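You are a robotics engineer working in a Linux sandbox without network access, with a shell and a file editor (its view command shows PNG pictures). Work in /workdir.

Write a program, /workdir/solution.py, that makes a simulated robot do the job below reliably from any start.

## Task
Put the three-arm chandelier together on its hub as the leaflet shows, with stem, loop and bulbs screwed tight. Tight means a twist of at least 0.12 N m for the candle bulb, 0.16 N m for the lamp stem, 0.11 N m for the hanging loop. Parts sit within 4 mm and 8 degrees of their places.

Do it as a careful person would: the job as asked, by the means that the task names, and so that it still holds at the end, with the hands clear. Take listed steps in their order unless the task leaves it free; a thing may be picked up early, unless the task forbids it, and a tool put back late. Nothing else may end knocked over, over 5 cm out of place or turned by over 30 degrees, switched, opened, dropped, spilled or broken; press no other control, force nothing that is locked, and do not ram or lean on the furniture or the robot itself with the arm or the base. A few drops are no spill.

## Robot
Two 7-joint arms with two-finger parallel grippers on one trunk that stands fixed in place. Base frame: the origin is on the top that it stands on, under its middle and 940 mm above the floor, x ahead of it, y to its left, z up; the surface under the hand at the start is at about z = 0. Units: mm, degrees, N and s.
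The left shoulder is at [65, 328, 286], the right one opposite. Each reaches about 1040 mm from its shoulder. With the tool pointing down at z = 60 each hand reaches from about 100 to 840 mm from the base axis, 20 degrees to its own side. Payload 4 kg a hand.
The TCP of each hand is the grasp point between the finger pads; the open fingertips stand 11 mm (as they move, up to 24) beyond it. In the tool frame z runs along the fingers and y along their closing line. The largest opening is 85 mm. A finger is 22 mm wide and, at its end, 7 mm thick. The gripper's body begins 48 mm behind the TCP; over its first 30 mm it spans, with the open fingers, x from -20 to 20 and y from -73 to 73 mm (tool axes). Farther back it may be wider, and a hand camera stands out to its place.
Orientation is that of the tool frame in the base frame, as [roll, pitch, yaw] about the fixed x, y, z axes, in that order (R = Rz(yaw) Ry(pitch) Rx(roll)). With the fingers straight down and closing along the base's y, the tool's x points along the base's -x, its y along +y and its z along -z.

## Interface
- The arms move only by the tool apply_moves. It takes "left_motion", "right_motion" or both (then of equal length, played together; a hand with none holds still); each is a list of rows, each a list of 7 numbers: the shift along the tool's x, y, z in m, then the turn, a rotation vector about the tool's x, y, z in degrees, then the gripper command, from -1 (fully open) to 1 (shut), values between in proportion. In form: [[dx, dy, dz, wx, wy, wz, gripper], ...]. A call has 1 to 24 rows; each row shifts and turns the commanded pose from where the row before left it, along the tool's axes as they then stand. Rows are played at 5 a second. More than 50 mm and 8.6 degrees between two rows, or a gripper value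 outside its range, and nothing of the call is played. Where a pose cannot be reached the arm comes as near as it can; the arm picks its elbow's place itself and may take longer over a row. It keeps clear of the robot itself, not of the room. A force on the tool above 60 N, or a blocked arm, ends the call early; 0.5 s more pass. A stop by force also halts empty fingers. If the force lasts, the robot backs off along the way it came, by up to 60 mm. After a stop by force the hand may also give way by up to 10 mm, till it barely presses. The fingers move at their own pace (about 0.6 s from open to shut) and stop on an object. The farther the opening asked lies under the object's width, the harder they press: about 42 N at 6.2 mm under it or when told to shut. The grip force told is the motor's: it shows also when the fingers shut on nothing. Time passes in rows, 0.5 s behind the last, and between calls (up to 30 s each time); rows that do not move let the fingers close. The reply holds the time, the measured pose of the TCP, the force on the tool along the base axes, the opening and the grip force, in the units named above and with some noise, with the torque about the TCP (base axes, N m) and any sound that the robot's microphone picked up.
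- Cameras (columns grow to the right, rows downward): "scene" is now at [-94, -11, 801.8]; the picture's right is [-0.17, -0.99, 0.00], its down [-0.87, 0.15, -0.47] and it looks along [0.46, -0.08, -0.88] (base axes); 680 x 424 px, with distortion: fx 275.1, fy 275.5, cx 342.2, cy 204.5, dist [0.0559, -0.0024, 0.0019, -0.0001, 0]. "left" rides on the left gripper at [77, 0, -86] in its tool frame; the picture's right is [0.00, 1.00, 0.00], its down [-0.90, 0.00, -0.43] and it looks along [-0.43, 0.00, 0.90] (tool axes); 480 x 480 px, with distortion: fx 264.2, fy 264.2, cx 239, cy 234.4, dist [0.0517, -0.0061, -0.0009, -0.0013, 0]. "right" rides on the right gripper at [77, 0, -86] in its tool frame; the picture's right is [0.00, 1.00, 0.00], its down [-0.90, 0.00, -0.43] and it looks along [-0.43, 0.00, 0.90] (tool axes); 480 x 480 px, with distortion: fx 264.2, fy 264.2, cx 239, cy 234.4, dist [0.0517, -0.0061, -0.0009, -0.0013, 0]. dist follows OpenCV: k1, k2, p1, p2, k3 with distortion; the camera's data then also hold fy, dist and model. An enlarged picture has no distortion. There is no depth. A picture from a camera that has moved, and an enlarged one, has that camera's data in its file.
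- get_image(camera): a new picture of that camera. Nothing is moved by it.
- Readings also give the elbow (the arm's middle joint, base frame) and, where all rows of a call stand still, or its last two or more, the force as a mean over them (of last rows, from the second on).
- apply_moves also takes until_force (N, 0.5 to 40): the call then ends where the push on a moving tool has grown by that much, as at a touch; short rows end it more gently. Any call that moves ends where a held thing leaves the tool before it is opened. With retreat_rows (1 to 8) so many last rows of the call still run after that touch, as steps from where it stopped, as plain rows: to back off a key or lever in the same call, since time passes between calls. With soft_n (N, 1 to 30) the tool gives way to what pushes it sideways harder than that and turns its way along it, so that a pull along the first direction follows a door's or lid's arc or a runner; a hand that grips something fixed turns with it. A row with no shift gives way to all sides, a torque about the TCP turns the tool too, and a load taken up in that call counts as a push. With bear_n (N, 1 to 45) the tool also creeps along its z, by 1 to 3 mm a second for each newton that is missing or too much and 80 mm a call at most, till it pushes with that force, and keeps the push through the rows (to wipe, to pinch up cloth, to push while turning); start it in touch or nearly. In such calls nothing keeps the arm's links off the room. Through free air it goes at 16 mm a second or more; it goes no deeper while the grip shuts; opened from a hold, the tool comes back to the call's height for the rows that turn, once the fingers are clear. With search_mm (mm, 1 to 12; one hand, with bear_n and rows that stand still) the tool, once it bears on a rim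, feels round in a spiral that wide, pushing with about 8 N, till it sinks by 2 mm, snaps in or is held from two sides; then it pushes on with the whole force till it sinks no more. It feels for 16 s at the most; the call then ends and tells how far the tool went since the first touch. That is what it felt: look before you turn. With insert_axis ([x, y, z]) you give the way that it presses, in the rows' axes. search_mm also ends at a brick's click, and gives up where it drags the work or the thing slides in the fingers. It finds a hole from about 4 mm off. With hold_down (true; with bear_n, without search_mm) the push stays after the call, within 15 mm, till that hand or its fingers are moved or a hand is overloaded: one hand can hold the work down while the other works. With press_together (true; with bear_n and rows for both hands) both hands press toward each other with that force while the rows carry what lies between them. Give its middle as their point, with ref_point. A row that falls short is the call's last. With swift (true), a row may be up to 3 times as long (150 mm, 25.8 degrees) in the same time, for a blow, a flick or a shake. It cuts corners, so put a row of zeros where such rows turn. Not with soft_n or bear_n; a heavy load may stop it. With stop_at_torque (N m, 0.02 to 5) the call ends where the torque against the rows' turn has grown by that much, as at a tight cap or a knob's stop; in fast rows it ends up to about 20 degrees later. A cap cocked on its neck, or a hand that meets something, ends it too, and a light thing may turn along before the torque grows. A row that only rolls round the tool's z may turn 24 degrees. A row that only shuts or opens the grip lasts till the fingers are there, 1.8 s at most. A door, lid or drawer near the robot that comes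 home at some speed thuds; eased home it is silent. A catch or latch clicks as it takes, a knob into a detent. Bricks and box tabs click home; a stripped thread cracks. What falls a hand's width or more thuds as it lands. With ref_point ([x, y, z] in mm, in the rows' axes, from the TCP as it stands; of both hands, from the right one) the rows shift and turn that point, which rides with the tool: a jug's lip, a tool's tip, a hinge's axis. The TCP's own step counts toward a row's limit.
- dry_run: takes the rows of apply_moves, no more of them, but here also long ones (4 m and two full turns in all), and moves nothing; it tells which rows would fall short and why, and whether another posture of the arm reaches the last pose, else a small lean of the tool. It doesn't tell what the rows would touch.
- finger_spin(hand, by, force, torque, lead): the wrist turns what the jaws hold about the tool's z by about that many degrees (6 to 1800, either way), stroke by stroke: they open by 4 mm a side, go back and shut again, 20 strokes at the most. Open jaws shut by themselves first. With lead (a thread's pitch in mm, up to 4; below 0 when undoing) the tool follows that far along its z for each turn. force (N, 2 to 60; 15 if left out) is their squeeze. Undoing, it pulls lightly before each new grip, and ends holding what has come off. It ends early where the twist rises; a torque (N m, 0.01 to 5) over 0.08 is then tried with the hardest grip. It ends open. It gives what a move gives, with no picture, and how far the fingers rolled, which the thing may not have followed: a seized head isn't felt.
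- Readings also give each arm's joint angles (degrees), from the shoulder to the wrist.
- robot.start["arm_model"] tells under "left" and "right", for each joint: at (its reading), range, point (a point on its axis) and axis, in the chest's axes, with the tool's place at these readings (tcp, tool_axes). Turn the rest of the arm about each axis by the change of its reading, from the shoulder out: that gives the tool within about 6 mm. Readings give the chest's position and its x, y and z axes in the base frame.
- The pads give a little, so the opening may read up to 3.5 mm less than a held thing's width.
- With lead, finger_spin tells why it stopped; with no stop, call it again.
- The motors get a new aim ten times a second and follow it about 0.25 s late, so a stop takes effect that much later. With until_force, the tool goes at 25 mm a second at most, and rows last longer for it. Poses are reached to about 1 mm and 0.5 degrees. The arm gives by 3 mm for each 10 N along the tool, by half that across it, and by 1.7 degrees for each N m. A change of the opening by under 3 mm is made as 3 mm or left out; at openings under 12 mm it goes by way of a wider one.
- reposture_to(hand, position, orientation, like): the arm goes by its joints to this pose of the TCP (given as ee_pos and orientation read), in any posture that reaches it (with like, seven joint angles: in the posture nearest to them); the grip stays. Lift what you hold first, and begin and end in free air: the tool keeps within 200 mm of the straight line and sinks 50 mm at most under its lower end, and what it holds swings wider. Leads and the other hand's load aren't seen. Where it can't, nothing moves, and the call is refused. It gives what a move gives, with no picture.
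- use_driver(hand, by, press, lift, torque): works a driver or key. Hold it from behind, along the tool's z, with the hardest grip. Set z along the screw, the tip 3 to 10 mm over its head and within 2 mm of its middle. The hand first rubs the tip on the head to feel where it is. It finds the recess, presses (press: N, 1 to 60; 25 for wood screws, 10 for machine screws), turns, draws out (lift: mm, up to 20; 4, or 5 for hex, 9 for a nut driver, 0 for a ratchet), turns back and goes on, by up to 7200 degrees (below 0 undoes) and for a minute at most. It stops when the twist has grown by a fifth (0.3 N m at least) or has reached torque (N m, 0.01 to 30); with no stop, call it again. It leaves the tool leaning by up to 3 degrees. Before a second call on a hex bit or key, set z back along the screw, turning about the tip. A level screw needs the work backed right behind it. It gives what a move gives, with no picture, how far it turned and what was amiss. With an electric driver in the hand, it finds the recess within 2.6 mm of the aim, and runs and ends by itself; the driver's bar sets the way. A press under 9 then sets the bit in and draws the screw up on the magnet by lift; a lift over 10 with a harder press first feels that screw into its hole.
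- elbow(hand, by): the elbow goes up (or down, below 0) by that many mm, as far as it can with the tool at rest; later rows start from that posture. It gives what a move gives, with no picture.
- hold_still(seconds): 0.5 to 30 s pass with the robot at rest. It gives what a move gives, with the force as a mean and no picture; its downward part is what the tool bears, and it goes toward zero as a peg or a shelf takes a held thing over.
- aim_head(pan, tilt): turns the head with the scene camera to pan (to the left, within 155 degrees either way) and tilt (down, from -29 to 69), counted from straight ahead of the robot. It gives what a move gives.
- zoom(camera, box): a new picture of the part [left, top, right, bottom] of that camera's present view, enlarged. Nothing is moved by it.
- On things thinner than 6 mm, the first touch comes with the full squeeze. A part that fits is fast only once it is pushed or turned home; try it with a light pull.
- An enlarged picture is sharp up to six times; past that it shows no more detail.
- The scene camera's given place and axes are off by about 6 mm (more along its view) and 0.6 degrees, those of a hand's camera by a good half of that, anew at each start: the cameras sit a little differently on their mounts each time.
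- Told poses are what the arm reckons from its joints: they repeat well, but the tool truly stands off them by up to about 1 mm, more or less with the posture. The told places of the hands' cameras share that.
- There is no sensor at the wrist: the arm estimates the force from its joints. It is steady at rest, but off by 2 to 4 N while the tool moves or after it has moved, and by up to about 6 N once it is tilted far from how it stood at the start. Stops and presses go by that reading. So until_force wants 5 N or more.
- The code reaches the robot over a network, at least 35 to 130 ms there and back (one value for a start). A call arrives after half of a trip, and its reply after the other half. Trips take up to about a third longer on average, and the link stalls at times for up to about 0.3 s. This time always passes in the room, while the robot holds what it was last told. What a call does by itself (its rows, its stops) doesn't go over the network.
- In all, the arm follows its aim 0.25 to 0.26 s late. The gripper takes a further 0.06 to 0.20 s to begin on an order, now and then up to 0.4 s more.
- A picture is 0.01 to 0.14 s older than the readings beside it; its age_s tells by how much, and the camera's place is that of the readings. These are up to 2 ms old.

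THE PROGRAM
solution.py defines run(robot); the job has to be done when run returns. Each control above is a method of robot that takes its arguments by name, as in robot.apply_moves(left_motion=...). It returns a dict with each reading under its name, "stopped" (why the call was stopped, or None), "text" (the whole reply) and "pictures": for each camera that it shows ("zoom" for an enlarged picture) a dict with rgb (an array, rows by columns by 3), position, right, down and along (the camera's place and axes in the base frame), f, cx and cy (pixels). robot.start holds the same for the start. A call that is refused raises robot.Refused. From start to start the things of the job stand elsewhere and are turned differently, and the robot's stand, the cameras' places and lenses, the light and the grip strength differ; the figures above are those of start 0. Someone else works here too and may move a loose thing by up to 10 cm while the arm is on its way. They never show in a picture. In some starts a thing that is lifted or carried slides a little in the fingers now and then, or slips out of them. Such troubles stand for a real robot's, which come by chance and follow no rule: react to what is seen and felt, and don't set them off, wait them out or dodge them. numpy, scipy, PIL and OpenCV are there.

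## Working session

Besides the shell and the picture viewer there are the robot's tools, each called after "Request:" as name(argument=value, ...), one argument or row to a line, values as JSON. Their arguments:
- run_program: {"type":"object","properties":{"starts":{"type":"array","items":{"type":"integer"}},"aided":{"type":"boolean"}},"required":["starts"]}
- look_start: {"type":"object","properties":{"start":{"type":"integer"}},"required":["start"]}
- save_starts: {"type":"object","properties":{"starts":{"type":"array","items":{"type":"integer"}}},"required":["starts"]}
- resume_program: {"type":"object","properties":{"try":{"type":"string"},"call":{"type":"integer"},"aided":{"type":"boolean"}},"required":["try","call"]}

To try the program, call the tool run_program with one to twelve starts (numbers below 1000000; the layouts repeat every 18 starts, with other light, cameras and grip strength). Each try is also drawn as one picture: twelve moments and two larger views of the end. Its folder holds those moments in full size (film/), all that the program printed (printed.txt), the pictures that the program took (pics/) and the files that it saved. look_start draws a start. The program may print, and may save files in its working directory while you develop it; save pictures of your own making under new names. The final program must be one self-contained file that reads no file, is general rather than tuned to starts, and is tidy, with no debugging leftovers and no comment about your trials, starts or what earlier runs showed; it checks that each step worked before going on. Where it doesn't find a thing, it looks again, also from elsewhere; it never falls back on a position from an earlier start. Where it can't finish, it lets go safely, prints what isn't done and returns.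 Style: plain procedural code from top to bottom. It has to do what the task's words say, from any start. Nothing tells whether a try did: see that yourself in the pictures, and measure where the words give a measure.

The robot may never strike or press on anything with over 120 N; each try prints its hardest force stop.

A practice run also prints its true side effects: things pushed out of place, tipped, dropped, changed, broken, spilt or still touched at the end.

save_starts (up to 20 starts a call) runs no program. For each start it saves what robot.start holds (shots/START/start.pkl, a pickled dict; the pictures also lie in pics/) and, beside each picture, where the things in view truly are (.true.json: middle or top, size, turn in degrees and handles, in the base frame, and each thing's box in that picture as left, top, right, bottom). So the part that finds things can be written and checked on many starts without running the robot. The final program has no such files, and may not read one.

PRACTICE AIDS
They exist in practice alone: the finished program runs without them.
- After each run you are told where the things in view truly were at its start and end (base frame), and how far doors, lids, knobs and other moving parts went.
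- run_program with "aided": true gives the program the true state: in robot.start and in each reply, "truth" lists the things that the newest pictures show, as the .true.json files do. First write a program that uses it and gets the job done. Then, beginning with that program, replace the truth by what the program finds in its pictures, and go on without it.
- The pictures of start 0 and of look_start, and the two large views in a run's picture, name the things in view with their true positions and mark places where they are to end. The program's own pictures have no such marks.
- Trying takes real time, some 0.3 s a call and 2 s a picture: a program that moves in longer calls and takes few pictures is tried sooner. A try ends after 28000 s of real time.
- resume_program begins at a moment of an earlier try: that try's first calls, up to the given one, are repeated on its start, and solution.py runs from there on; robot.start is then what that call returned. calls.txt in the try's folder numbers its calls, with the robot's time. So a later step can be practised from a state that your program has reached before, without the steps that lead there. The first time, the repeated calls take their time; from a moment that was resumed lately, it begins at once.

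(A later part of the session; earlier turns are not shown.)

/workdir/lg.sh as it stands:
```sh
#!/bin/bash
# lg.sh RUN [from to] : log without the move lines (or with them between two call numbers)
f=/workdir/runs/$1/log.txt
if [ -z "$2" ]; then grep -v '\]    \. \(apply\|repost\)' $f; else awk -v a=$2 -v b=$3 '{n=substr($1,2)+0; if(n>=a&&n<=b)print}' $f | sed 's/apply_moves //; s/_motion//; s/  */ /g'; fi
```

```bash
cd /workdir && cat src/60_pick.py src/70_mount.py
```

```text
# ---------------------------------------------------------------- picking up and passing on

def look_closely(part, views):
    """Fits a loose part and its neighbours anew; those that are no longer there are forgotten."""
    centre = middle(part["kind"], part["pose"])
    for thing in known("loose", *PARTS, *STANDS):
        kind, T = thing["kind"], thing["pose"]
        if around([(kind, T)], centre, 150):
            others = around(bodies(thing), middle(kind, T), 130)
            slack = (5,) * 6 if thing is part else (1.5,) * 6 if kind in PARTS else (1.5, 1.5, 0.1, 0.02, 0.02, 0.3)
            fitted, score = fit(views, kind, T, 3, others, slack)
            shown = max(visible(view, carry(T, skin(kind)[::9]), others).mean() for view in views)
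            if score > ABSENT:
                thing["pose"] = fitted
            elif thing is part or kind in PARTS and shown > 0.8 and not link["fresh"]:
                forget(thing)
                raise Trouble(f"the {kind} is no longer where it was")


def put_on_floor(part, view):
    """Takes out what is left of the error in depth, where a part rests on the table or a board."""
    height = above_floor(part["kind"], part["pose"], bodies(part))
    sight = middle(part["kind"], part["pose"]) - view["eye"][:3, 3]
    if abs(height) < 2.5:
        part["pose"] = pose(place=-0.7 * height * sight / sight[2]) @ part["pose"]


def own_side(hand, tool):
    """How far a hand in this pose stays from the lamp on its own side; below zero if it reaches across."""
    return min((point - hub_foot()) @ OUTWARD[hand] for point in (tool[:3, 3], wrist_at(hand, tool)))


def choose_pick(parts, usable, near=None):
    """The best plan for picking up one of the parts that an arm can follow; the other arm makes way for it."""
    refused = []
    for plan in pick_plans(parts, usable, near):
        hand, tool = plan["hand"], plan["pose"] @ plan["grip"]
        if not any(hand == other and max(apart(tool, T)) < 14 for other, T in refused):
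            if own_side(hand, tool) < 60 or own_side(OTHER[hand], hands[OTHER[hand]]["tool"]) < 250:
                rest(OTHER[hand])
            if route(hand, tool @ shift(0, 0, -HOVER), tool):
                hands[hand]["opening"] = plan["opening"]
                return plan
            refused.append((hand, tool))
            if len(refused) > 30:
                break
    return None


def aim_at(parts):
    """Brings a hand over the part to pick up, looking at it on the way; gives the plan for gripping it."""
    plan = choose_pick(parts, HANDS)
    if not plan and link["fresh"]:
        beside = [other for other in known("loose", *PARTS) for part in parts
                  if other is not part and gap(other["kind"], other["pose"], part["kind"], part["pose"]) < 30]
        plan = choose_pick(beside, HANDS)
    if not plan:
        link["stale"] = True
        raise Trouble(f"no hand can get at the {parts[0]['kind']}")
    hand, part, tool = plan["hand"], plan["part"], plan["pose"] @ plan["grip"]
    hover, centre = tool @ shift(0, 0, -HOVER), middle(part["kind"], part["pose"])
    aside = 130 * unit(tool[:3, 1] * (1, 1, 0))
    aside *= 1 if aside @ (hub_foot() + 200 * OUTWARD[hand] - hover[:3, 3]) > 0 else -1
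    views = view_from(hand, raised(hand, pose(place=aside) @ hover), centre, 400, 170)
    if not go_to(hand, hover, tool):
        raise Trouble(f"the {hand} arm cannot reach the {part['kind']}")
    views.append(snap(hand, centre, 200))
    look_closely(part, views)
    put_on_floor(part, views[-1])
    plan = choose_pick([part], [hand], tool)
    if not plan:
        raise Trouble(f"the {part['kind']} has to be gripped in another way")
    return plan


def take_hold(hand, part, grip, width):
    """Shuts the fingers on a part, and opens them again if they do not feel it."""
    state = hands[hand]
    opening = state["opening"]
    set_fingers(hand, 0)
    if not max(width - 6, 2) < state["width"] < width + 3:
        set_fingers(hand, opening)
        raise Trouble(f"the fingers missed the {part['kind']}")
    for other in hands.values():
        other["load"] = part if other is state else None
    part.update(state="held", grip=squared(part["kind"], grip), width=width, setbacks=0)


def reach_into(hand, tool, kind):
    """Feels the last bit of the way into a grip."""
    for _ in range(2):
        if not glide(hand, tool, 5, until_force=8) or apart(hands[hand]["tool"], tool)[0] < 3:
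            return
        glide(hand, hands[hand]["aim"] @ shift(0, 0, -6))
    raise Trouble(f"something is in the way of the grip on the {kind}")


def pick(parts):
    """Picks up one of the parts or, if none can be gripped, another one that lies in the way."""
    plan = aim_at(parts)
    hand, part, tool = plan["hand"], plan["part"], plan["pose"] @ plan["grip"]
    kind, T = part["kind"], part["pose"]
    link["fresh"] = False
    glide(hand, tool @ shift(0, 0, -HOVER))
    try:
        glide(hand, tool @ shift(0, 0, -70))
        now, score = fit([snap(hand, middle(kind, T), 140)], kind, T, 1.5, bodies(part), (1,) * 6)
        if score < ABSENT or apart(now, T)[0] > 3:
            raise Trouble(f"the {kind} has moved")
        reach_into(hand, tool, kind)
        take_hold(hand, part, plan["grip"], plan["width"])
        glide(hand, way_up(tool)[0], 5)
        travel(hand, way_up(tool)[:5])
    except Trouble:
        if not hands[hand]["load"]:
            forget(part)
        glide(hand, tool @ shift(0, 0, -HOVER))
        raise


def put_down(hand):
    """Lays a hand's load down as flat as the grip allows, where there is the most room."""
    part = hands[hand]["load"]
    kind, held = part["kind"], inverse(part["grip"])
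    centre = middle(kind, held)
    shell = np.r_[carry(held, skin(kind)), hand_skin(part["width"], 500)] - centre
    leans = sorted(product(range(-45, 46, 5), range(-20, 21, 5)), key=np.linalg.norm)
    lean = min((frame(-Z, X) @ turn(Y, a) @ turn(X, b) for a, b in leans),
               key=lambda R: -carry(R, shell)[:, 2].min() // 1)
    points = cloud(bodies(part))[::5, :2]
    spots = grid(hub_foot(), range(-140, 141, 20), range(150, 351, 20))
    for spot, yaw in product(sorted(spots, key=lambda spot: -np.linalg.norm(points - spot[:2], axis=1).min())[:10],
                             (0, 45, -45, 90, -90, 135, -135, 180)):
        height = floor_under(spot[None], bodies(), 0)[0] - carry(lean, shell)[:, 2].min()
        tool = pose(place=spot + height * Z) @ turn(Z, yaw) @ lean @ pose(place=-centre)
        if all(hand_gap(T, part["width"] + 12, cloud(bodies(part))) > 5 for T in [tool, *way_up(tool)]):
            rest(OTHER[hand])
            if go_to(hand, way_up(tool)[4], tool):
                glide(hand, way_up(tool)[2])
                for goal in (way_up(tool)[0], tool):
                    if glide(hand, goal, 4, until_force=7):
                        break
                let_go(hand, part["width"] + 12)
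                forget(part)
                glide(hand, way_up(tool)[4])
                return
    raise Trouble(f"there is no room to put the {kind} down")


def measure(hand, views, part, parent=None):
    """The poses of a part that may have slid in the fingers, and of its parent, as they stand to this hand.

    A flat part that is held for fitting can only turn in the plane of the pads.
    """
    kind, grip, loose, found = part["kind"], part["grip"], other_cameras(hand), []
    held = part["state"] == "held"
    slack = (5, 5, 5, 0.02, 5, 0.02) if held and parent and kind in FLAT else (5,) * 6
    others = around(bodies(part), part["pose"][:3, 3], 130)
    slides = sorted(product(range(-20, 21, 10), range(-20, 21, 10), (0, 20, -20)), key=np.linalg.norm)
    for x, z, angle in slides[:1] + slides:
        T = part["pose"] @ grip @ shift(x, 0, z) @ turn(Y, angle) @ inverse(grip)
        found.append(fit(views, kind, T, 5 if found else 2, others, slack, loose))
        if found[-1][1] > 0.82:
            break
    T, score = max(found, key=lambda pair: pair[1])
    if score < (0.6 if held else ABSENT):
        raise Trouble(f"the {kind} is not to be seen where it should be")
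    if held and kind in RINGS and kind in REVERSIBLE:
        T, _ = either_way(views, kind, T, score, 2, others, loose, caution=0.07)
    if not parent:
        return T, None
    others = around(bodies(part, *family(parent)), T[:3, 3], 130)
    return fit_all(views, [(kind, T, slack), *as_one(parent, (2, 2, 2, 1, 1, 1))], 2, others, loose)[0][:2]


def check_grip(hand, T, planned):
    """Notes how a hand's load sits in the fingers, and objects if that is not as planned."""
    part = hands[hand]["load"]
    part.update(pose=T, grip=inverse(T) @ hands[hand]["tool"])
    distance, angle = apart(part["grip"], planned)
    if distance > 3.5 or angle > 7:
        raise Trouble(f"the {part['kind']} has slid in the fingers")


def meetings(giver, part):
    """Yields ways for the hands to meet at a part, leaning alike and clear of all things: both tools' poses,
    and the taker's grip and its width."""
    taker, points = OTHER[giver], cloud(bodies(part))
    given = squared(part["kind"], part["grip"])
    options = takers(part["kind"], given, part["width"])[:4]
    for height, x, swivel, (_, grip, width) in product((210, 270, 330, 390), (40, 120, -40), (0, 25, -25), options):
        a, b = given[:3, 2], grip[:3, 2]
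        T = (pose(place=hub_foot() + (x, 230, height)) @ turn(Z, swivel) @ frame(OUTWARD[taker], -Z)
             @ inverse(frame(a - b, a + b - 0.01 * grip[:3, 0], (given + grip)[:3, 3] / 2)))
        tools = {giver: T @ given, taker: T @ grip}
        if box_distance(carry(inverse(T), points), *bounds(part["kind"])).min() > 20 and all(
                hand_gap(tool, width + 12, points, 150) > 22
                and 270 < np.linalg.norm(wrist_at(hand, tool) - hands[hand]["shoulder"]) < 700
                for hand, tool in tools.items()):
            yield tools, grip, width


def hand_over(giver):
    """Passes a hand's load to the other hand, which takes it from above."""
    taker, part = OTHER[giver], hands[giver]["load"]
    kind, opening = part["kind"], part["width"] + 12
    part["grip"] = planned = squared(kind, part["grip"])
    watch(giver)
    for tools, grip, width in meetings(giver, part):
        hands[taker]["opening"] = width + 12
        if all(go_to(hand, tools[hand] @ shift(0, 0, -HOVER), tools[hand]) for hand in HANDS):
            break
    else:
        raise Trouble(f"the hands cannot meet at the {kind}")
    try:
        glide(giver, tools[giver])
        for back in (90, 75):
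            views = all_views(middle(kind, part["pose"]), 150)
            check_grip(giver, measure(giver, views, part)[0], planned)
            tool = measure(taker, views, part)[0] @ grip
            glide(taker, tool @ shift(0, 0, -back))
        reach_into(taker, tool, kind)
        take_hold(taker, part, grip, width)
        set_fingers(giver, opening)
    finally:
        for hand in sorted(HANDS, key=lambda hand: bool(hands[hand]["load"])):
            glide(hand, tools[hand] @ shift(0, 0, -HOVER))


# ---------------------------------------------------------------- fitting parts to the lamp
# A joint: the kind of the parent, the seat on it, and the heights over the seat at which the part
# clears the parent and at which it comes to rest, on the seat or on the start of its thread.
# A thread: its pitch, the twist that counts as tight, the turn of a stroke and the opening between strokes.

JOINTS = {"arm": ("hub", (SLOT_RADIUS, 0, 0.8), 19.2, 0.3), "cover": ("hub", (0, 0, 8.6), 31.4, 0),
          "stem": ("hub", (0, 0, 23.6), 16.4, 4.4), "loop": ("stem", (0, 0, 100.5), 11.5, 3.8),
          "cup": ("arm", (SOCKET_X, 0, 9.2), 51.8, 0), "sleeve": ("arm", (SOCKET_X, 0, 13.1), 47.9, 0),
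          "bulb": ("arm", (SOCKET_X, 0, 47.2), 13.8, 7.2)}
THREADS = {"stem": (1.5, 0.16, 150, 42), "loop": (1.25, 0.11, 180, 52), "bulb": (2.5, 0.12, 150, 45)}
THREAD_TURN = 1080


def next_joint(kind):
    """The parent for the next part of this kind, and the seat in the parent's frame."""
    parent_kind, place, _, _ = JOINTS[kind]
    n = len(known("fitted", kind))
    if kind == "arm":
        return link["hub"], turn(Z, 120 * n) @ shift(*place)
    return known("fitted", parent_kind)[n], shift(*place)


def bring_over(hand, part, parent, seat):
    """Takes a hand to over a part's seat; gives the seat turned to where the hand has the most room."""
    kind, grip = part["kind"], part["grip"]
    _, _, stroke, opening = THREADS.get(kind, (0, 0, 0, part["width"] + 10))
    points = cloud(around(bodies(part), carry(parent["pose"], seat[:3, 3]), 260))
    easy = X - 1.2 * OUTWARD[hand]
    options = []
    for yaw in (0,) if kind == "arm" else range(0, 360, 10):
        tools = [parent["pose"] @ seat @ turn(Z, yaw - a) @ grip for a in range(0, stroke + 1, 30)]
        room = min(hand_gap(tool, opening, points, HOVER) for tool in tools)
        strain = max(angle_between(tool[:3, 0], easy) for tool in tools) / 60 + tools[0][:3, 2] @ OUTWARD[hand] * 3
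        options.append((min(crowding(room, 20), 8 - room) + strain, yaw, tools))
    for _, yaw, tools in sorted(options, key=lambda option: option[0])[:12]:
        if go_to(hand, shift(0, 0, JOINTS[kind][2] + 25) @ tools[0], *tools):
            return seat @ turn(Z, yaw)
    raise Trouble(f"the {hand} arm cannot bring the {kind} to its seat")


def feel_in(hand, way):
    """Lets a hand feel round for the hole, and push its load in along a way."""
    state = hands[hand]
    play(hand, [state["aim"]] * 2, bear_n=10, search_mm=3, insert_axis=(way @ state["aim"][:3, :3]).tolist())
    state["aim"] = state["tool"]


def insert(hand, parent, seat):
    """Lowers a hand's load onto its seat in stages, looking after each where it has got to."""
    part = hands[hand]["load"]
    kind, planned, blocked, searches = part["kind"], part["grip"], None, 0
    _, _, clear, touch = JOINTS[kind]
    for _ in range(12):
        views = all_views(part["pose"][:3, 3] + 5 * Z, 130)
        T, base = measure(hand, views, part, parent)
        check_grip(hand, T, planned)
        x, y, rise = carry(inverse(base @ seat), T[:3, 3])
        off, line = np.hypot(x, y), base @ seat
        if off < 2.5 and rise < touch + 1.5:
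            relocate(parent, base)
            return
        if off < 2.5 and blocked and rise < clear + 2:
            if searches == 2:
                break
            feel_in(hand, -base[:3, 2])
            blocked, searches = None, searches + 1
            continue
        if off < 2.5 and rise < clear - 3:
            heights, line = np.arange(touch - 1, rise, 3)[::-1], line @ shift(x / 2, y / 2, 0)
        elif off < 1.2 and clear + 4 < rise < clear + 10:
            heights = np.arange(clear + 3, clear - 6, -2)
        else:
            heights = [clear + 14, clear + 10, clear + 7]
        goals = [line @ shift(0, 0, height) @ part["grip"] for height in heights]
        blocked = play(hand, sweep(hands[hand]["aim"], goals[0], stride=8) + goals[1:] + goals[-1:],
                       **(dict(until_force=6) if heights[-1] < clear else {}))
        blocked = blocked or apart(hands[hand]["tool"], goals[-1])[0] > 2
    raise Trouble(f"the {kind} does not go onto its seat")


def regain(hand, part, parent, seat):
    """Grips a part again that has slipped out near its seat, if it has fallen onto it."""
    kind = part["kind"]
    seat = bring_over(hand, part, parent, seat)
    part["pose"] = expected = parent["pose"] @ seat @ shift(0, 0, JOINTS[kind][3])
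    part["pose"], _ = measure(hand, all_views(middle(kind, expected), 150), part, parent)
    if apart(part["pose"], expected)[0] > 4 or angle_between(part["pose"][:3, 2], Z) > 12:
        raise Trouble(f"the {kind} has not fallen onto its seat")
    reach_into(hand, part["pose"] @ part["grip"], kind)
    take_hold(hand, part, part["grip"], part["width"])
    glide(hand, frame(expected[:3, 2], part["pose"][:3, 0], part["pose"][:3, 3]) @ part["grip"])


def screw(hand, part):
    """Turns a part that rests on its thread, stroke by stroke; tells whether it got tight. The fingers end open.

    The jig would turn along with a tight part, so the last stretch is done in small steps. The torque reading is
    rough: a twist counts as far as it shows against the idle readings and is gone when the fingers open, and what
    the last few steps show beyond the needed twist has to add up to well over the noise.
    """
    state, kind, axis = hands[hand], part["kind"], part["pose"]
    pitch, needed, stroke, opening = THREADS[kind]
    hold = inverse(axis) @ state["aim"]
    upright = turn(Z, np.degrees(np.arctan2(hold[1, 0], hold[0, 0]))) @ grips(kind)[0][0]
    turned, at, idle, proofs = 0.0, 0.0, [state["torque"][2]], {}

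    def path(by):
        return [axis @ turn(Z, -at - a) @ shift(0, 0, -pitch * min(turned + max(a, 0), THREAD_TURN) / 360) @ hold
                for a in [*np.linspace(0, by, int(abs(by) / 8.1) + 2)[1:], by]]

    while turned < 1.5 * THREAD_TURN:
        step = min(stroke - at, 3 if proofs else max(THREAD_TURN - 45 - turned, 6))
        if play(hand, path(step), **(dict(stop_at_torque=0.3) if step > 6 else {})):
            step = np.clip(step + roll_between(path(step)[-1], state["aim"]), 0.2, step)
        turned, at, held = turned + step, at + step, state["torque"][2]
        proofs = {angle: excess for angle, excess in proofs.items() if angle > turned - 16}
        if held - np.median(idle) > needed + 0.02 or at > stroke - 3:
            let_go(hand, opening)
            idle.append(state["torque"][2])
            excess = held - max(np.median(idle), idle[-1]) - needed
            if excess > 0.02:
                proofs[turned] = excess
            if sum(proofs.values()) > (0.25 if turned > THREAD_TURN - 60 else 0.45):
                return True
            if at > stroke - 3:
                if hold is not upright:
                    hold = upright
                    glide(hand, path(0)[-1], 5)
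                play(hand, path(-stroke))
                at -= stroke
            take_hold(hand, part, hold, part["width"])
    let_go(hand, opening)
    return False


def sits_right(hand, part, parent, seat):
    """Whether a part that the hand has let go of is on its seat, as seen from close by and from both sides."""
    centre = middle(part["kind"], part["pose"])
    views = [snap(hand, centre, 150)]
    persist(3, watch, hand)
    try:
        part["pose"], base = measure(hand, views + all_views(centre, 170), part, parent)
    except Trouble:
        forget(part)
        return False
    relocate(parent, base)
    error = inverse(base @ seat) @ part["pose"]
    return np.linalg.norm(error[:3, 3]) < 3.2 and angle_between(error[:3, 2], Z) < 7


def mount(hand):
    """Fits a hand's load to the lamp."""
    state = hands[hand]
    part = state["load"]
    kind, tight = part["kind"], False
    parent, seat = next_joint(kind)
    both_watch()
    follow_lamp(hand, parent)
    try:
        try:
            insert(hand, parent, bring_over(hand, part, parent, seat))
        except Dropped as mishap:
            print(f"Setback: {mishap}.")
            regain(hand, part, parent, seat)
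        if kind in THREADS:
            tight = screw(hand, part)
        else:
            let_go(hand, part["width"] + 10)
    finally:
        if state["load"]:
            rise = (parent["pose"] @ seat - part["pose"])[2, 3] + JOINTS[kind][2] + 25
            glide(hand, shift(0, 0, max(rise, 0)) @ state["aim"], 5, until_force=12)
        else:
            glide(hand, state["aim"] @ shift(0, 0, -70), 15)
    seated = sits_right(hand, part, parent, seat)
    if kind in THREADS and tight != seated:
        raise Deadlock(f"the {kind} {'has jammed off its seat' if tight else 'does not get tight'}")
    if not seated:
        raise Trouble(f"the {kind} does not sit right")
    part.update(state="fitted", parent=parent)
```

```bash
cd /workdir && cat devtail.py && cat dev.py show.py t8.py && ./lg.sh 038_start125 | cut -c1-220 | awk 'NR<60'
```

```text
# ======== development only
import pickle as _pk, time as _time, os as _os
np.set_printoptions(precision=2,suppress=True,linewidth=200)
_log=open('log.txt','w'); _n=[0]; _clock=[0]; TRUTH=[None]
def note(*a): print('[%d %.0f]'%(_n[0],_clock[0]),*a,file=_log,flush=True)
def rpy(T): return Rotation.from_matrix(T[:3,:3]).as_euler('xyz',degrees=True)
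_call=call
_STD=('clock','left_','right_','chest','head pan','left joints','right joints')
def call(control,**k):
    r=_call(control,**k); _n[0]+=1
    _clock[0]=r.get('clock',_clock[0])
    if r.get('truth'): TRUTH[0]=r['truth']
    if control not in('zoom','dry_run','get_image'):
        h=k.get('hand') or ('left' if 'left_motion' in k else 'right')
        extra=[l for l in r['text'].split('\n') if not l.startswith(_STD)]
        s=hands[h]
        note('   .',control,h[0],{a:(len(b) if a.endswith('motion') else b) for a,b in k.items() if a not in('hand','position','orientation','like')},s['tool'][:3,3],'F',s['force'],'M',s['torque'],'w',s['width'],'g',r.get(h+'_grip_force'),'j7',s['joints'][6],(r['stopped'] or '')[:90],extra if extra and not r['stopped'] else '')
    elif control=='dry_run' and 'every row' not in r['text']: note('   . dry',r['text'][:260])
    return r
_snap=snap; _views=[]
def snap(*a):
    v=_snap(*a); v['n']=_n[0]
    _os.makedirs('v',exist_ok=True)
    d={k:x for k,x in v.items() if k!='field'}; d['rgb']=cv2.imencode('.jpg',v['rgb'],[1,98,cv2.IMWRITE_JPEG_SAMPLING_FACTOR,cv2.IMWRITE_JPEG_SAMPLING_FACTOR_444])[1]; d['truth']=TRUTH[0]; d['state']=(hands,things,cameras)
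    _pk.dump(d,open('v/%04d.pkl'%_n[0],'wb'))
    return v
def truth(name): return [(t['centre'],t['yaw'],t['tilt']) for t in TRUTH[0] or [] if name in t['name']]

import traceback as _tb, sys as _sys
def near_truth(kind,T):
    m=middle(kind,T); c=[t for t in TRUTH[0] or [] if t['name'].endswith(kind)]
    if not c: return ''
    t=min(c,key=lambda t:np.linalg.norm(m-t['centre'])); return 'err %s tilt %s'%((m-t['centre']).round(1),t['tilt'])
_fit_all=fit_all
def fit_all(views,seen,doubt,*a,**k):
    r=_fit_all(views,seen,doubt,*a,**k); f=_sys._getframe(1)
    if f.f_code.co_name=='fit': f=f.f_back
    who=f.f_code.co_name
    if who=='fit_resting': who=f.f_back.f_code.co_name
    if who!='search': note('  fit',who,doubt,*['%s %.2f d%.1f/%.1f'%(s[0],sc,*apart(s[1],T)) for s,T,sc in list(zip(seen,r[0],r[1]))[:4]],middle(seen[0][0],r[0][0]).round(1),near_truth(seen[0][0],r[0][0]),*['%s%s'%(c[0],T[:3,3].round(1)) for c,T in r[2].items()])
    return r
def _wrap(name,after=None):
    f=globals()[name]
    def g(*a):
        note('>',name,*[x for x in a if isinstance(x,str)],'cpu %.0f'%_time.process_time())
        try: r=f(*a)
        except (Trouble,Deadlock) as e:
            if name in('add_part','get_bearings','finish'): note('TROUBLE',e)
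            raise
        except Exception: note('CRASH',_tb.format_exc()); raise
        if after: after(r,*a)
        return r
    globals()[name]=g
def _plan(p,*a):
    if p:
        t=p['pose']@p['grip']; note('PLAN',p['part']['kind'],p['hand'],'cost %.1f lean %.0f slant %.0f'%(p['cost'],angle_between(t[:3,2],-Z),angle_between(p['grip'][:3,2],-Z)),'tip',carry(p['grip'],fingertip(p['width'])*Z).round(),'w',p['width'],p['opening'],'at',t[:3,3].round())
def _stock(*a):
    for t in things: note('THING',t['kind'],t['state'],middle(t['kind'],t['pose']).round(),near_truth(t['kind'],t['pose']))
def _done(r,hand):
    for t in known('fitted',*PARTS):
        if not t.get('told'):
            t['told']=1; e=inverse(t['parent']['pose'])@t['pose']; note('FITTED',t['kind'],e[:3,3],'tilt %.1f'%angle_between(e[:3,2],Z),middle(t['kind'],t['pose']).round(1),near_truth(t['kind'],t['pose']))
for _k in 'add_part get_bearings finish circle_hub hand_over put_down insert screw bring_over follow_lamp pick'.split(): _wrap(_k)
_wrap('choose_pick',_plan); _wrap('survey',_stock); _wrap('mount',_done)
_let_go=let_go
def let_go(h,o):
    f=_sys._getframe(1); L=f.f_locals; _let_go(h,o)
    if f.f_code.co_name=='screw': note('TW',L['kind'],'%.0f:%.2f/%.2f'%(L['turned'],L['held']-np.median(L['idle']),L['held']-hands[h]['torque'][2]))
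def restore(robot,run,n):
    link['robot']=robot; H,Th,C=_pk.load(open('/workdir/runs/%s/v/%04d.pkl'%(run,n),'rb'))['state']
    for h in HANDS: hands[h].update(H[h])
    things[:]=Th
    for c in cameras: cameras[c].update(C[c])
    link.update(hub=known('fitted','hub')[0],surveys=1,fresh=False,stale=False)
    link['area']=ConvexHull(np.concatenate([carry(T, skin(k))[:, :2] for k,T in bodies() if k in STANDS])).equations
    take_readings(robot.start); _n[0]=n
import glob,pickle,json,sys,time
from PIL import Image
for _f in sorted(glob.glob('/workdir/src/*.py')): exec(compile(open(_f).read(),_f,'exec'),globals())
np.set_printoptions(precision=2,suppress=True,linewidth=160)
def mkview(p,hand=None,corr=np.eye(4)):
    told=pose(np.stack([p['right'],p['down'],p['along']],1),p['position'])
    return dict(rgb=p['rgb'],told=told,eye=told@corr,f=p['f'],centre=np.array([p['cx'],p['cy']]),hands=[],field=edge_field(p['rgb'],1.0),camera=hand)
def draw(view,items,scale=1,step=1.5):
    im=cv2.resize(view['rgb'],None,fx=scale,fy=scale,interpolation=cv2.INTER_CUBIC).copy()
    for n,(k,T) in enumerate(items):
        _,px,_=seen_outline(view,k,T,step)
        for u,v in (px+.5)*scale-.5: cv2.circle(im,(int(round(u*16)),int(round(v*16))),12,[(0,255,0),(255,0,255),(0,255,255),(255,255,0),(255,60,60)][n%5],-1,cv2.LINE_AA,4)
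    return im
def sheet(ims,cols,out='/workdir/tmp/m.png',scale=1):
    h=max(i.shape[0] for i in ims);w=max(i.shape[1] for i in ims)
    M=np.zeros((h*((len(ims)+cols-1)//cols),w*cols,3),'u1')
    for k,i in enumerate(ims): M[k//cols*h:k//cols*h+i.shape[0],k%cols*w:k%cols*w+i.shape[1]]=i
    if scale!=1: M=cv2.resize(M,None,fx=scale,fy=scale,interpolation=cv2.INTER_AREA)
    Image.fromarray(M).save(out)
def rpy(T): return Rotation.from_matrix(T[:3,:3]).as_euler('xyz',degrees=True)
def load(run,n=None):
    d=sorted(glob.glob(f'/workdir/runs/{run}'))[-1]
    if n is None: return [int(f[-8:-4]) for f in sorted(glob.glob(d+'/v/*.pkl'))]
    v=pickle.load(open(d+'/v/%04d.pkl'%n,'rb')); v['rgb']=cv2.imdecode(v['rgb'],1); v['field']=edge_field(v['rgb'],1.0); return v
def label(im,t): im=im.copy(); cv2.putText(im,str(t),(4,22),0,.7,(255,255,0),2); return im
RUNS=['023_start%d'%s for s in (0,2,3,4,5,6,7,8,9,10,11,12)]
def cload(run,n):
    v=load(run,n); C=pickle.load(open(f'/workdir/runs/{run}/cal.pkl','rb'))[0]
    v['eye']=v['eye']@C.get(v['camera'],np.eye(4)); return v
def alltruth(run):
    out={}
    for n in load(run):
        for t in pickle.load(open(f'/workdir/runs/{run}/v/%04d.pkl'%n,'rb'))['truth']: out[(t['name'],tuple(t['centre']))]=t
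    return list(out.values())
def ortho(v,P,hx,hy,s=2):
    x,y=np.meshgrid(np.arange(-hx*s,hx*s+1)/s,np.arange(hy*s,-hy*s-1,-1)/s)
    im=cv2.remap(v['rgb'],project(v,carry(P,np.stack([x,y,0*x],-1))).astype('f4'),None,cv2.INTER_CUBIC)
    for a in range(-hx//20*20,hx+1,20):
        for b in range(-hy//20*20,hy+1,20): cv2.circle(im,((a+hx)*s,(hy-b)*s),2 if a%100==0 and b%100==0 else 1,(0,255,0) if a and b else (255,0,0),-1)
    return im
exec(open('/workdir/dev.py').read())
run=sys.argv[1]; cols=int(sys.argv[2]); sc=float(sys.argv[3]); N=load(run)
if len(sys.argv)>4: N=[n for n in N if any((int(a.split('-')[0])<=n<=int(a.split('-')[-1])) for a in sys.argv[4:])]
sheet([label(load(run,n)['rgb'],n) for n in N],cols,scale=sc)
exec(open('/workdir/dev.py').read())
def st(run,k):
    H,Th,C,A,n=pickle.load(open(f'/workdir/runs/{run}/state{k}.pkl','rb'))
    for h in HANDS: hands[h].update(H[h])
    things[:]=Th; link.update(hub=known('fitted','hub')[0],area=A,fresh=True)
def desc(p):
    t=p['pose']@p['grip']; o=bodies(p['part'])
    return 'cost %.1f lean %.0f slant %.0f tip %s w %d/%d floor %.1f/%.1f takers %d'%(p['cost'],angle_between(t[:3,2],-Z),angle_between(p['grip'][:3,2],-Z),carry(p['grip'],fingertip(p['width'])*Z).round(1),p['width'],p['opening'],floor_gap(t,p['width'],o),floor_gap(t,p['opening'],o),len(takers(p['part']['kind'],p['grip'],p['width'])))
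if __name__=='__main__':
  for s in (15,17):
    for k in range(3):
        st(f'035_start{s}',k)
        part=known('loose','loop')[0]; B=known('loose','trim board')[0]['pose']
        h=above_floor('loop',part['pose'],bodies(part))
        print(s,k,'height %.1f'%h,'base in board',(inverse(B)@part['pose'])[:3,3],'ring',carry(inverse(B)@part['pose'],33*Z))
        T=part['pose']
        for dz in (0,-.7*h,-h):
            part['pose']=shift(0,0,dz)@T
            P=list(pick_plans([part],['right']))
            print('   dz %.1f n %d'%(dz,len(P)))
            for w in (24,37,52):
                for p in [p for p in P if p['width']==w][:1]: print('        ',desc(p))
[0 0] > get_bearings cpu 0
[8 17] > circle_hub left cpu 1
[11 22]   fit circle_hub 4 hub 1.08 d6.3/1.6 [302.3 -46.4  93.2] err [-4.7  1.6 20.2] tilt 0
[11 22]   fit circle_hub 2 hub 1.07 d0.1/0.1 [302.3 -46.4  93.2] err [-4.7  1.6 20.2] tilt 0
[14 25]   fit correct_camera 4 hub 1.11 d2.1/0.3 [304.3 -46.5  92.7] err [-2.7  1.5 19.7] tilt 0 l[-0.   0.3  0.1]
[14 25]   fit correct_camera 0.5 hub 1.11 d0.2/0.1 [304.6 -46.5  92.7] err [-2.4  1.5 19.7] tilt 0 l[-0.  0.  0.]
[17 29]   fit correct_camera 4 hub 1.12 d2.8/0.2 [306.7 -48.3  92.7] err [-0.3 -0.3 19.7] tilt 0 l[ 1.3 -2.1 -0.9]
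[17 29]   fit correct_camera 0.5 hub 1.12 d0.0/0.1 [306.7 -48.3  92.7] err [-0.3 -0.3 19.7] tilt 0 l[-0.1 -0.  -0. ]
[20 34]   fit correct_camera 2 hub 1.14 d0.2/0.1 [306.5 -48.2  92.7] err [-0.5 -0.2 19.7] tilt 0 l[-0.3  0.   0.1]
[20 34]   fit correct_camera 0.5 hub 1.14 d0.1/0.1 [306.5 -48.2  92.6] err [-0.5 -0.2 19.6] tilt 0 l[-0.1 -0.   0.1]
[23 38]   fit correct_camera 2 hub 1.15 d0.2/0.0 [306.4 -48.1  92.5] err [-0.6 -0.1 19.5] tilt 0 l[ 0.1 -0.2  0.1]
[23 38]   fit correct_camera 0.5 hub 1.15 d0.1/0.0 [306.4 -48.1  92.4] err [-0.6 -0.1 19.4] tilt 0 l[-0.  -0.   0.1]
[26 41]   fit correct_camera 2 hub 1.15 d4.2/0.2 [306.4 -48.1  88.1] err [-0.6 -0.1 15.1] tilt 0 l[ 0.3 -1.8  4. ]
[26 41]   fit correct_camera 0.5 hub 1.15 d0.1/0.1 [306.4 -48.1  88. ] err [-0.6 -0.1 15. ] tilt 0 l[ 0.2 -0.1  0.1]
[29 47]   fit correct_camera 2 hub 1.15 d0.2/0.1 [306.4 -48.2  87.8] err [-0.6 -0.2 14.8] tilt 0 l[0.2 0.  0.1]
[29 47]   fit correct_camera 0.5 hub 1.15 d0.0/0.1 [306.4 -48.2  87.8] err [-0.6 -0.2 14.8] tilt 0 l[0.1 0.  0. ]
[31 52] > circle_hub right cpu 3
[34 56]   fit circle_hub 4 hub 1.04 d12.9/2.2 [306.3 -48.   98. ] err [-0.7 -0.  25. ] tilt 0
[34 56]   fit circle_hub 2 hub 1.03 d0.4/0.1 [306.3 -48.   98.4] err [-0.7 -0.  25.4] tilt 0
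[37 58]   fit correct_camera 4 hub 1.06 d0.6/0.1 [306.4 -48.6  98.2] err [-0.6 -0.6 25.2] tilt 0 r[-0.1  0.  -0. ]
[37 58]   fit correct_camera 0.5 hub 1.06 d0.0/0.0 [306.4 -48.6  98.2] err [-0.6 -0.6 25.2] tilt 0 r[-0. -0.  0.]
[40 63]   fit correct_camera 4 hub 1.03 d0.4/0.2 [306.7 -48.9  98. ] err [-0.3 -0.9 25. ] tilt 0 r[0.4 0.1 0.1]
[40 63]   fit correct_camera 0.5 hub 1.03 d0.1/0.0 [306.7 -48.9  97.9] err [-0.3 -0.9 24.9] tilt 0 r[0.  0.  0.1]
[43 68]   fit correct_camera 2 hub 1.07 d0.2/0.1 [306.6 -48.8  97.9] err [-0.4 -0.8 24.9] tilt 0 r[-0.1 -0.3 -0.1]
[43 68]   fit correct_camera 0.5 hub 1.07 d0.0/0.0 [306.6 -48.8  97.9] err [-0.4 -0.8 24.9] tilt 0 r[ 0. -0.  0.]
[46 71]   fit correct_camera 2 hub 1.06 d0.2/0.0 [306.5 -48.7  98. ] err [-0.5 -0.7 25. ] tilt 0 r[ 0.1 -0.3 -0.1]
[46 71]   fit correct_camera 0.5 hub 1.06 d0.0/0.0 [306.5 -48.7  98. ] err [-0.5 -0.7 25. ] tilt 0 r[ 0. -0.  0.]
[49 75]   fit correct_camera 2 hub 1.07 d9.9/0.1 [306.5 -48.8  88.1] err [-0.5 -0.8 15.1] tilt 0 r[-0.1 -4.3  9. ]
[49 75]   fit correct_camera 0.5 hub 1.07 d0.3/0.0 [306.5 -48.7  87.8] err [-0.5 -0.7 14.8] tilt 0 r[-0.1 -0.2  0.3]
[52 80]   fit correct_camera 2 hub 1.08 d0.1/0.1 [306.5 -48.8  87.9] err [-0.5 -0.8 14.9] tilt 0 r[-0.2 -0.  -0.2]
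[52 80]   fit correct_camera 0.5 hub 1.08 d0.0/0.0 [306.5 -48.8  87.9] err [-0.5 -0.8 14.9] tilt 0 r[-0.1  0.  -0. ]
[55 91] > survey cpu 4
[113 134]   fit correct_camera 8 hub 0.92 d0.5/0.0 arm board 1.09 d0.4/0.2 jig 1.17 d1.1/0.0 trim board 0.88 d0.7/0.1 [306.2 -48.4  87.8]  s[ 2.5 -7.2 -6.2]
[113 134]   fit either_way 4 cover 1.03 d0.0/0.4 [144.2 101.2   9.1] err [-1.8  1.2 -7.9] tilt 0
[113 134]   fit either_way 4 cup 0.80 d4.9/9.2 [ 176.3 -183.     7.4] err [-0.7 -3.  -4.6] tilt 15
[113 134]   fit either_way 4 cup 0.88 d0.3/0.5 [ 472.4 -357.    15.8] err [-0.6 -0.   0.8] tilt 0
[113 134]   fit either_way 4 cup 0.81 d4.8/9.1 [ 176.3 -183.     7.4] err [-0.7 -3.  -4.6] tilt 15
[113 134]   fit either_way 4 cup 0.87 d2.9/3.7 [ 259.3 -246.6   13. ] err [-0.7 -0.6 -2. ] tilt 0
[113 134]   fit either_way 4 stem 0.60 d12.2/1.4 [ 312.7 -340.    16. ] err [-132.3  -41.    -9. ] tilt 90
[113 134]   fit either_way 2.0 stem 0.59 d0.0/0.1 [ 312.7 -340.    16. ] err [-132.3  -41.    -9. ] tilt 90
[113 134]   fit either_way 4 cup 0.39 d5.4/15.6 [429.3 416.    2.2] err [252.3 596.   -9.8] tilt 15
[113 134]   fit either_way 4 cup 0.50 d5.4/8.4 [ 352.6 -443.    -4.6] err [-120.4  -86.   -19.6] tilt 0
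[113 134]   fit either_way 4 cup 0.48 d3.3/1.7 [ 352.1 -445.3    2.3] err [-120.9  -88.3  -12.7] tilt 0
[113 134]   fit either_way 4 cup 0.43 d8.3/9.4 [ 335.5 -406.4   14.7] err [-137.5  -49.4   -0.3] tilt 0
[113 134]   fit either_way 4 cup 0.40 d4.9/9.4 [281.6  83.6  16.1] err [104.6 263.6   4.1] tilt 15
[113 134]   fit either_way 4 cup 0.82 d4.9/9.1 [ 176.3 -183.     7.4] err [-0.7 -3.  -4.6] tilt 15
[113 134]   fit either_way 4 cup 0.83 d4.9/9.1 [ 176.3 -183.     7.3] err [-0.7 -3.  -4.7] tilt 15
[113 134]   fit either_way 4 cup 0.42 d0.5/2.6 [ 353.8 -440.9   -0.5] err [-119.2  -83.9  -15.5] tilt 0
[113 134]   fit either_way 4 cup 0.69 d0.8/1.9 [ 319.8 -351.    -2.1] err [  59.8 -105.   -17.1] tilt 0
[113 134]   fit either_way 4 cup 1.00 d0.8/0.9 [139.   98.8   4.3] err [-38.  278.8  -7.7] tilt 15
[113 134]   fit either_way 4 cup 0.44 d3.4/11.6 [ 352.9 -442.2   -1.3] err [-120.1  -85.2  -16.3] tilt 0
[113 134]   fit either_way 4 cup 0.82 d4.8/9.1 [ 176.3 -183.     7.4] err [-0.7 -3.  -4.6] tilt 15
[113 134]   fit either_way 4 cup 0.83 d4.8/8.8 [ 176.3 -183.     7.4] err [-0.7 -3.  -4.6] tilt 15
[113 134]   fit either_way 4 cup 0.39 d5.5/13.7 [429.7 415.7   3.1] err [252.7 595.7  -8.9] tilt 15
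[113 134]   fit either_way 4 cup 0.63 d6.7/21.3 [145.4  98.7  16.1] err [-31.6 278.7   4.1] tilt 15
[113 134]   fit either_way 4 cup 0.82 d4.9/8.9 [ 176.3 -183.     7.4] err [-0.7 -3.  -4.6] tilt 15
[113 134]   fit either_way 4 cup 0.99 d1.5/0.8 [313.9 -48.8  16. ] err [136.9 131.2   4. ] tilt 15
[113 134]   fit either_way 4 cup 0.39 d5.6/11.3 [ 336.3 -406.7   12.6] err [-136.7  -49.7   -2.4] tilt 0
[113 134] THING hub fitted [307. -49.  88.] 
```

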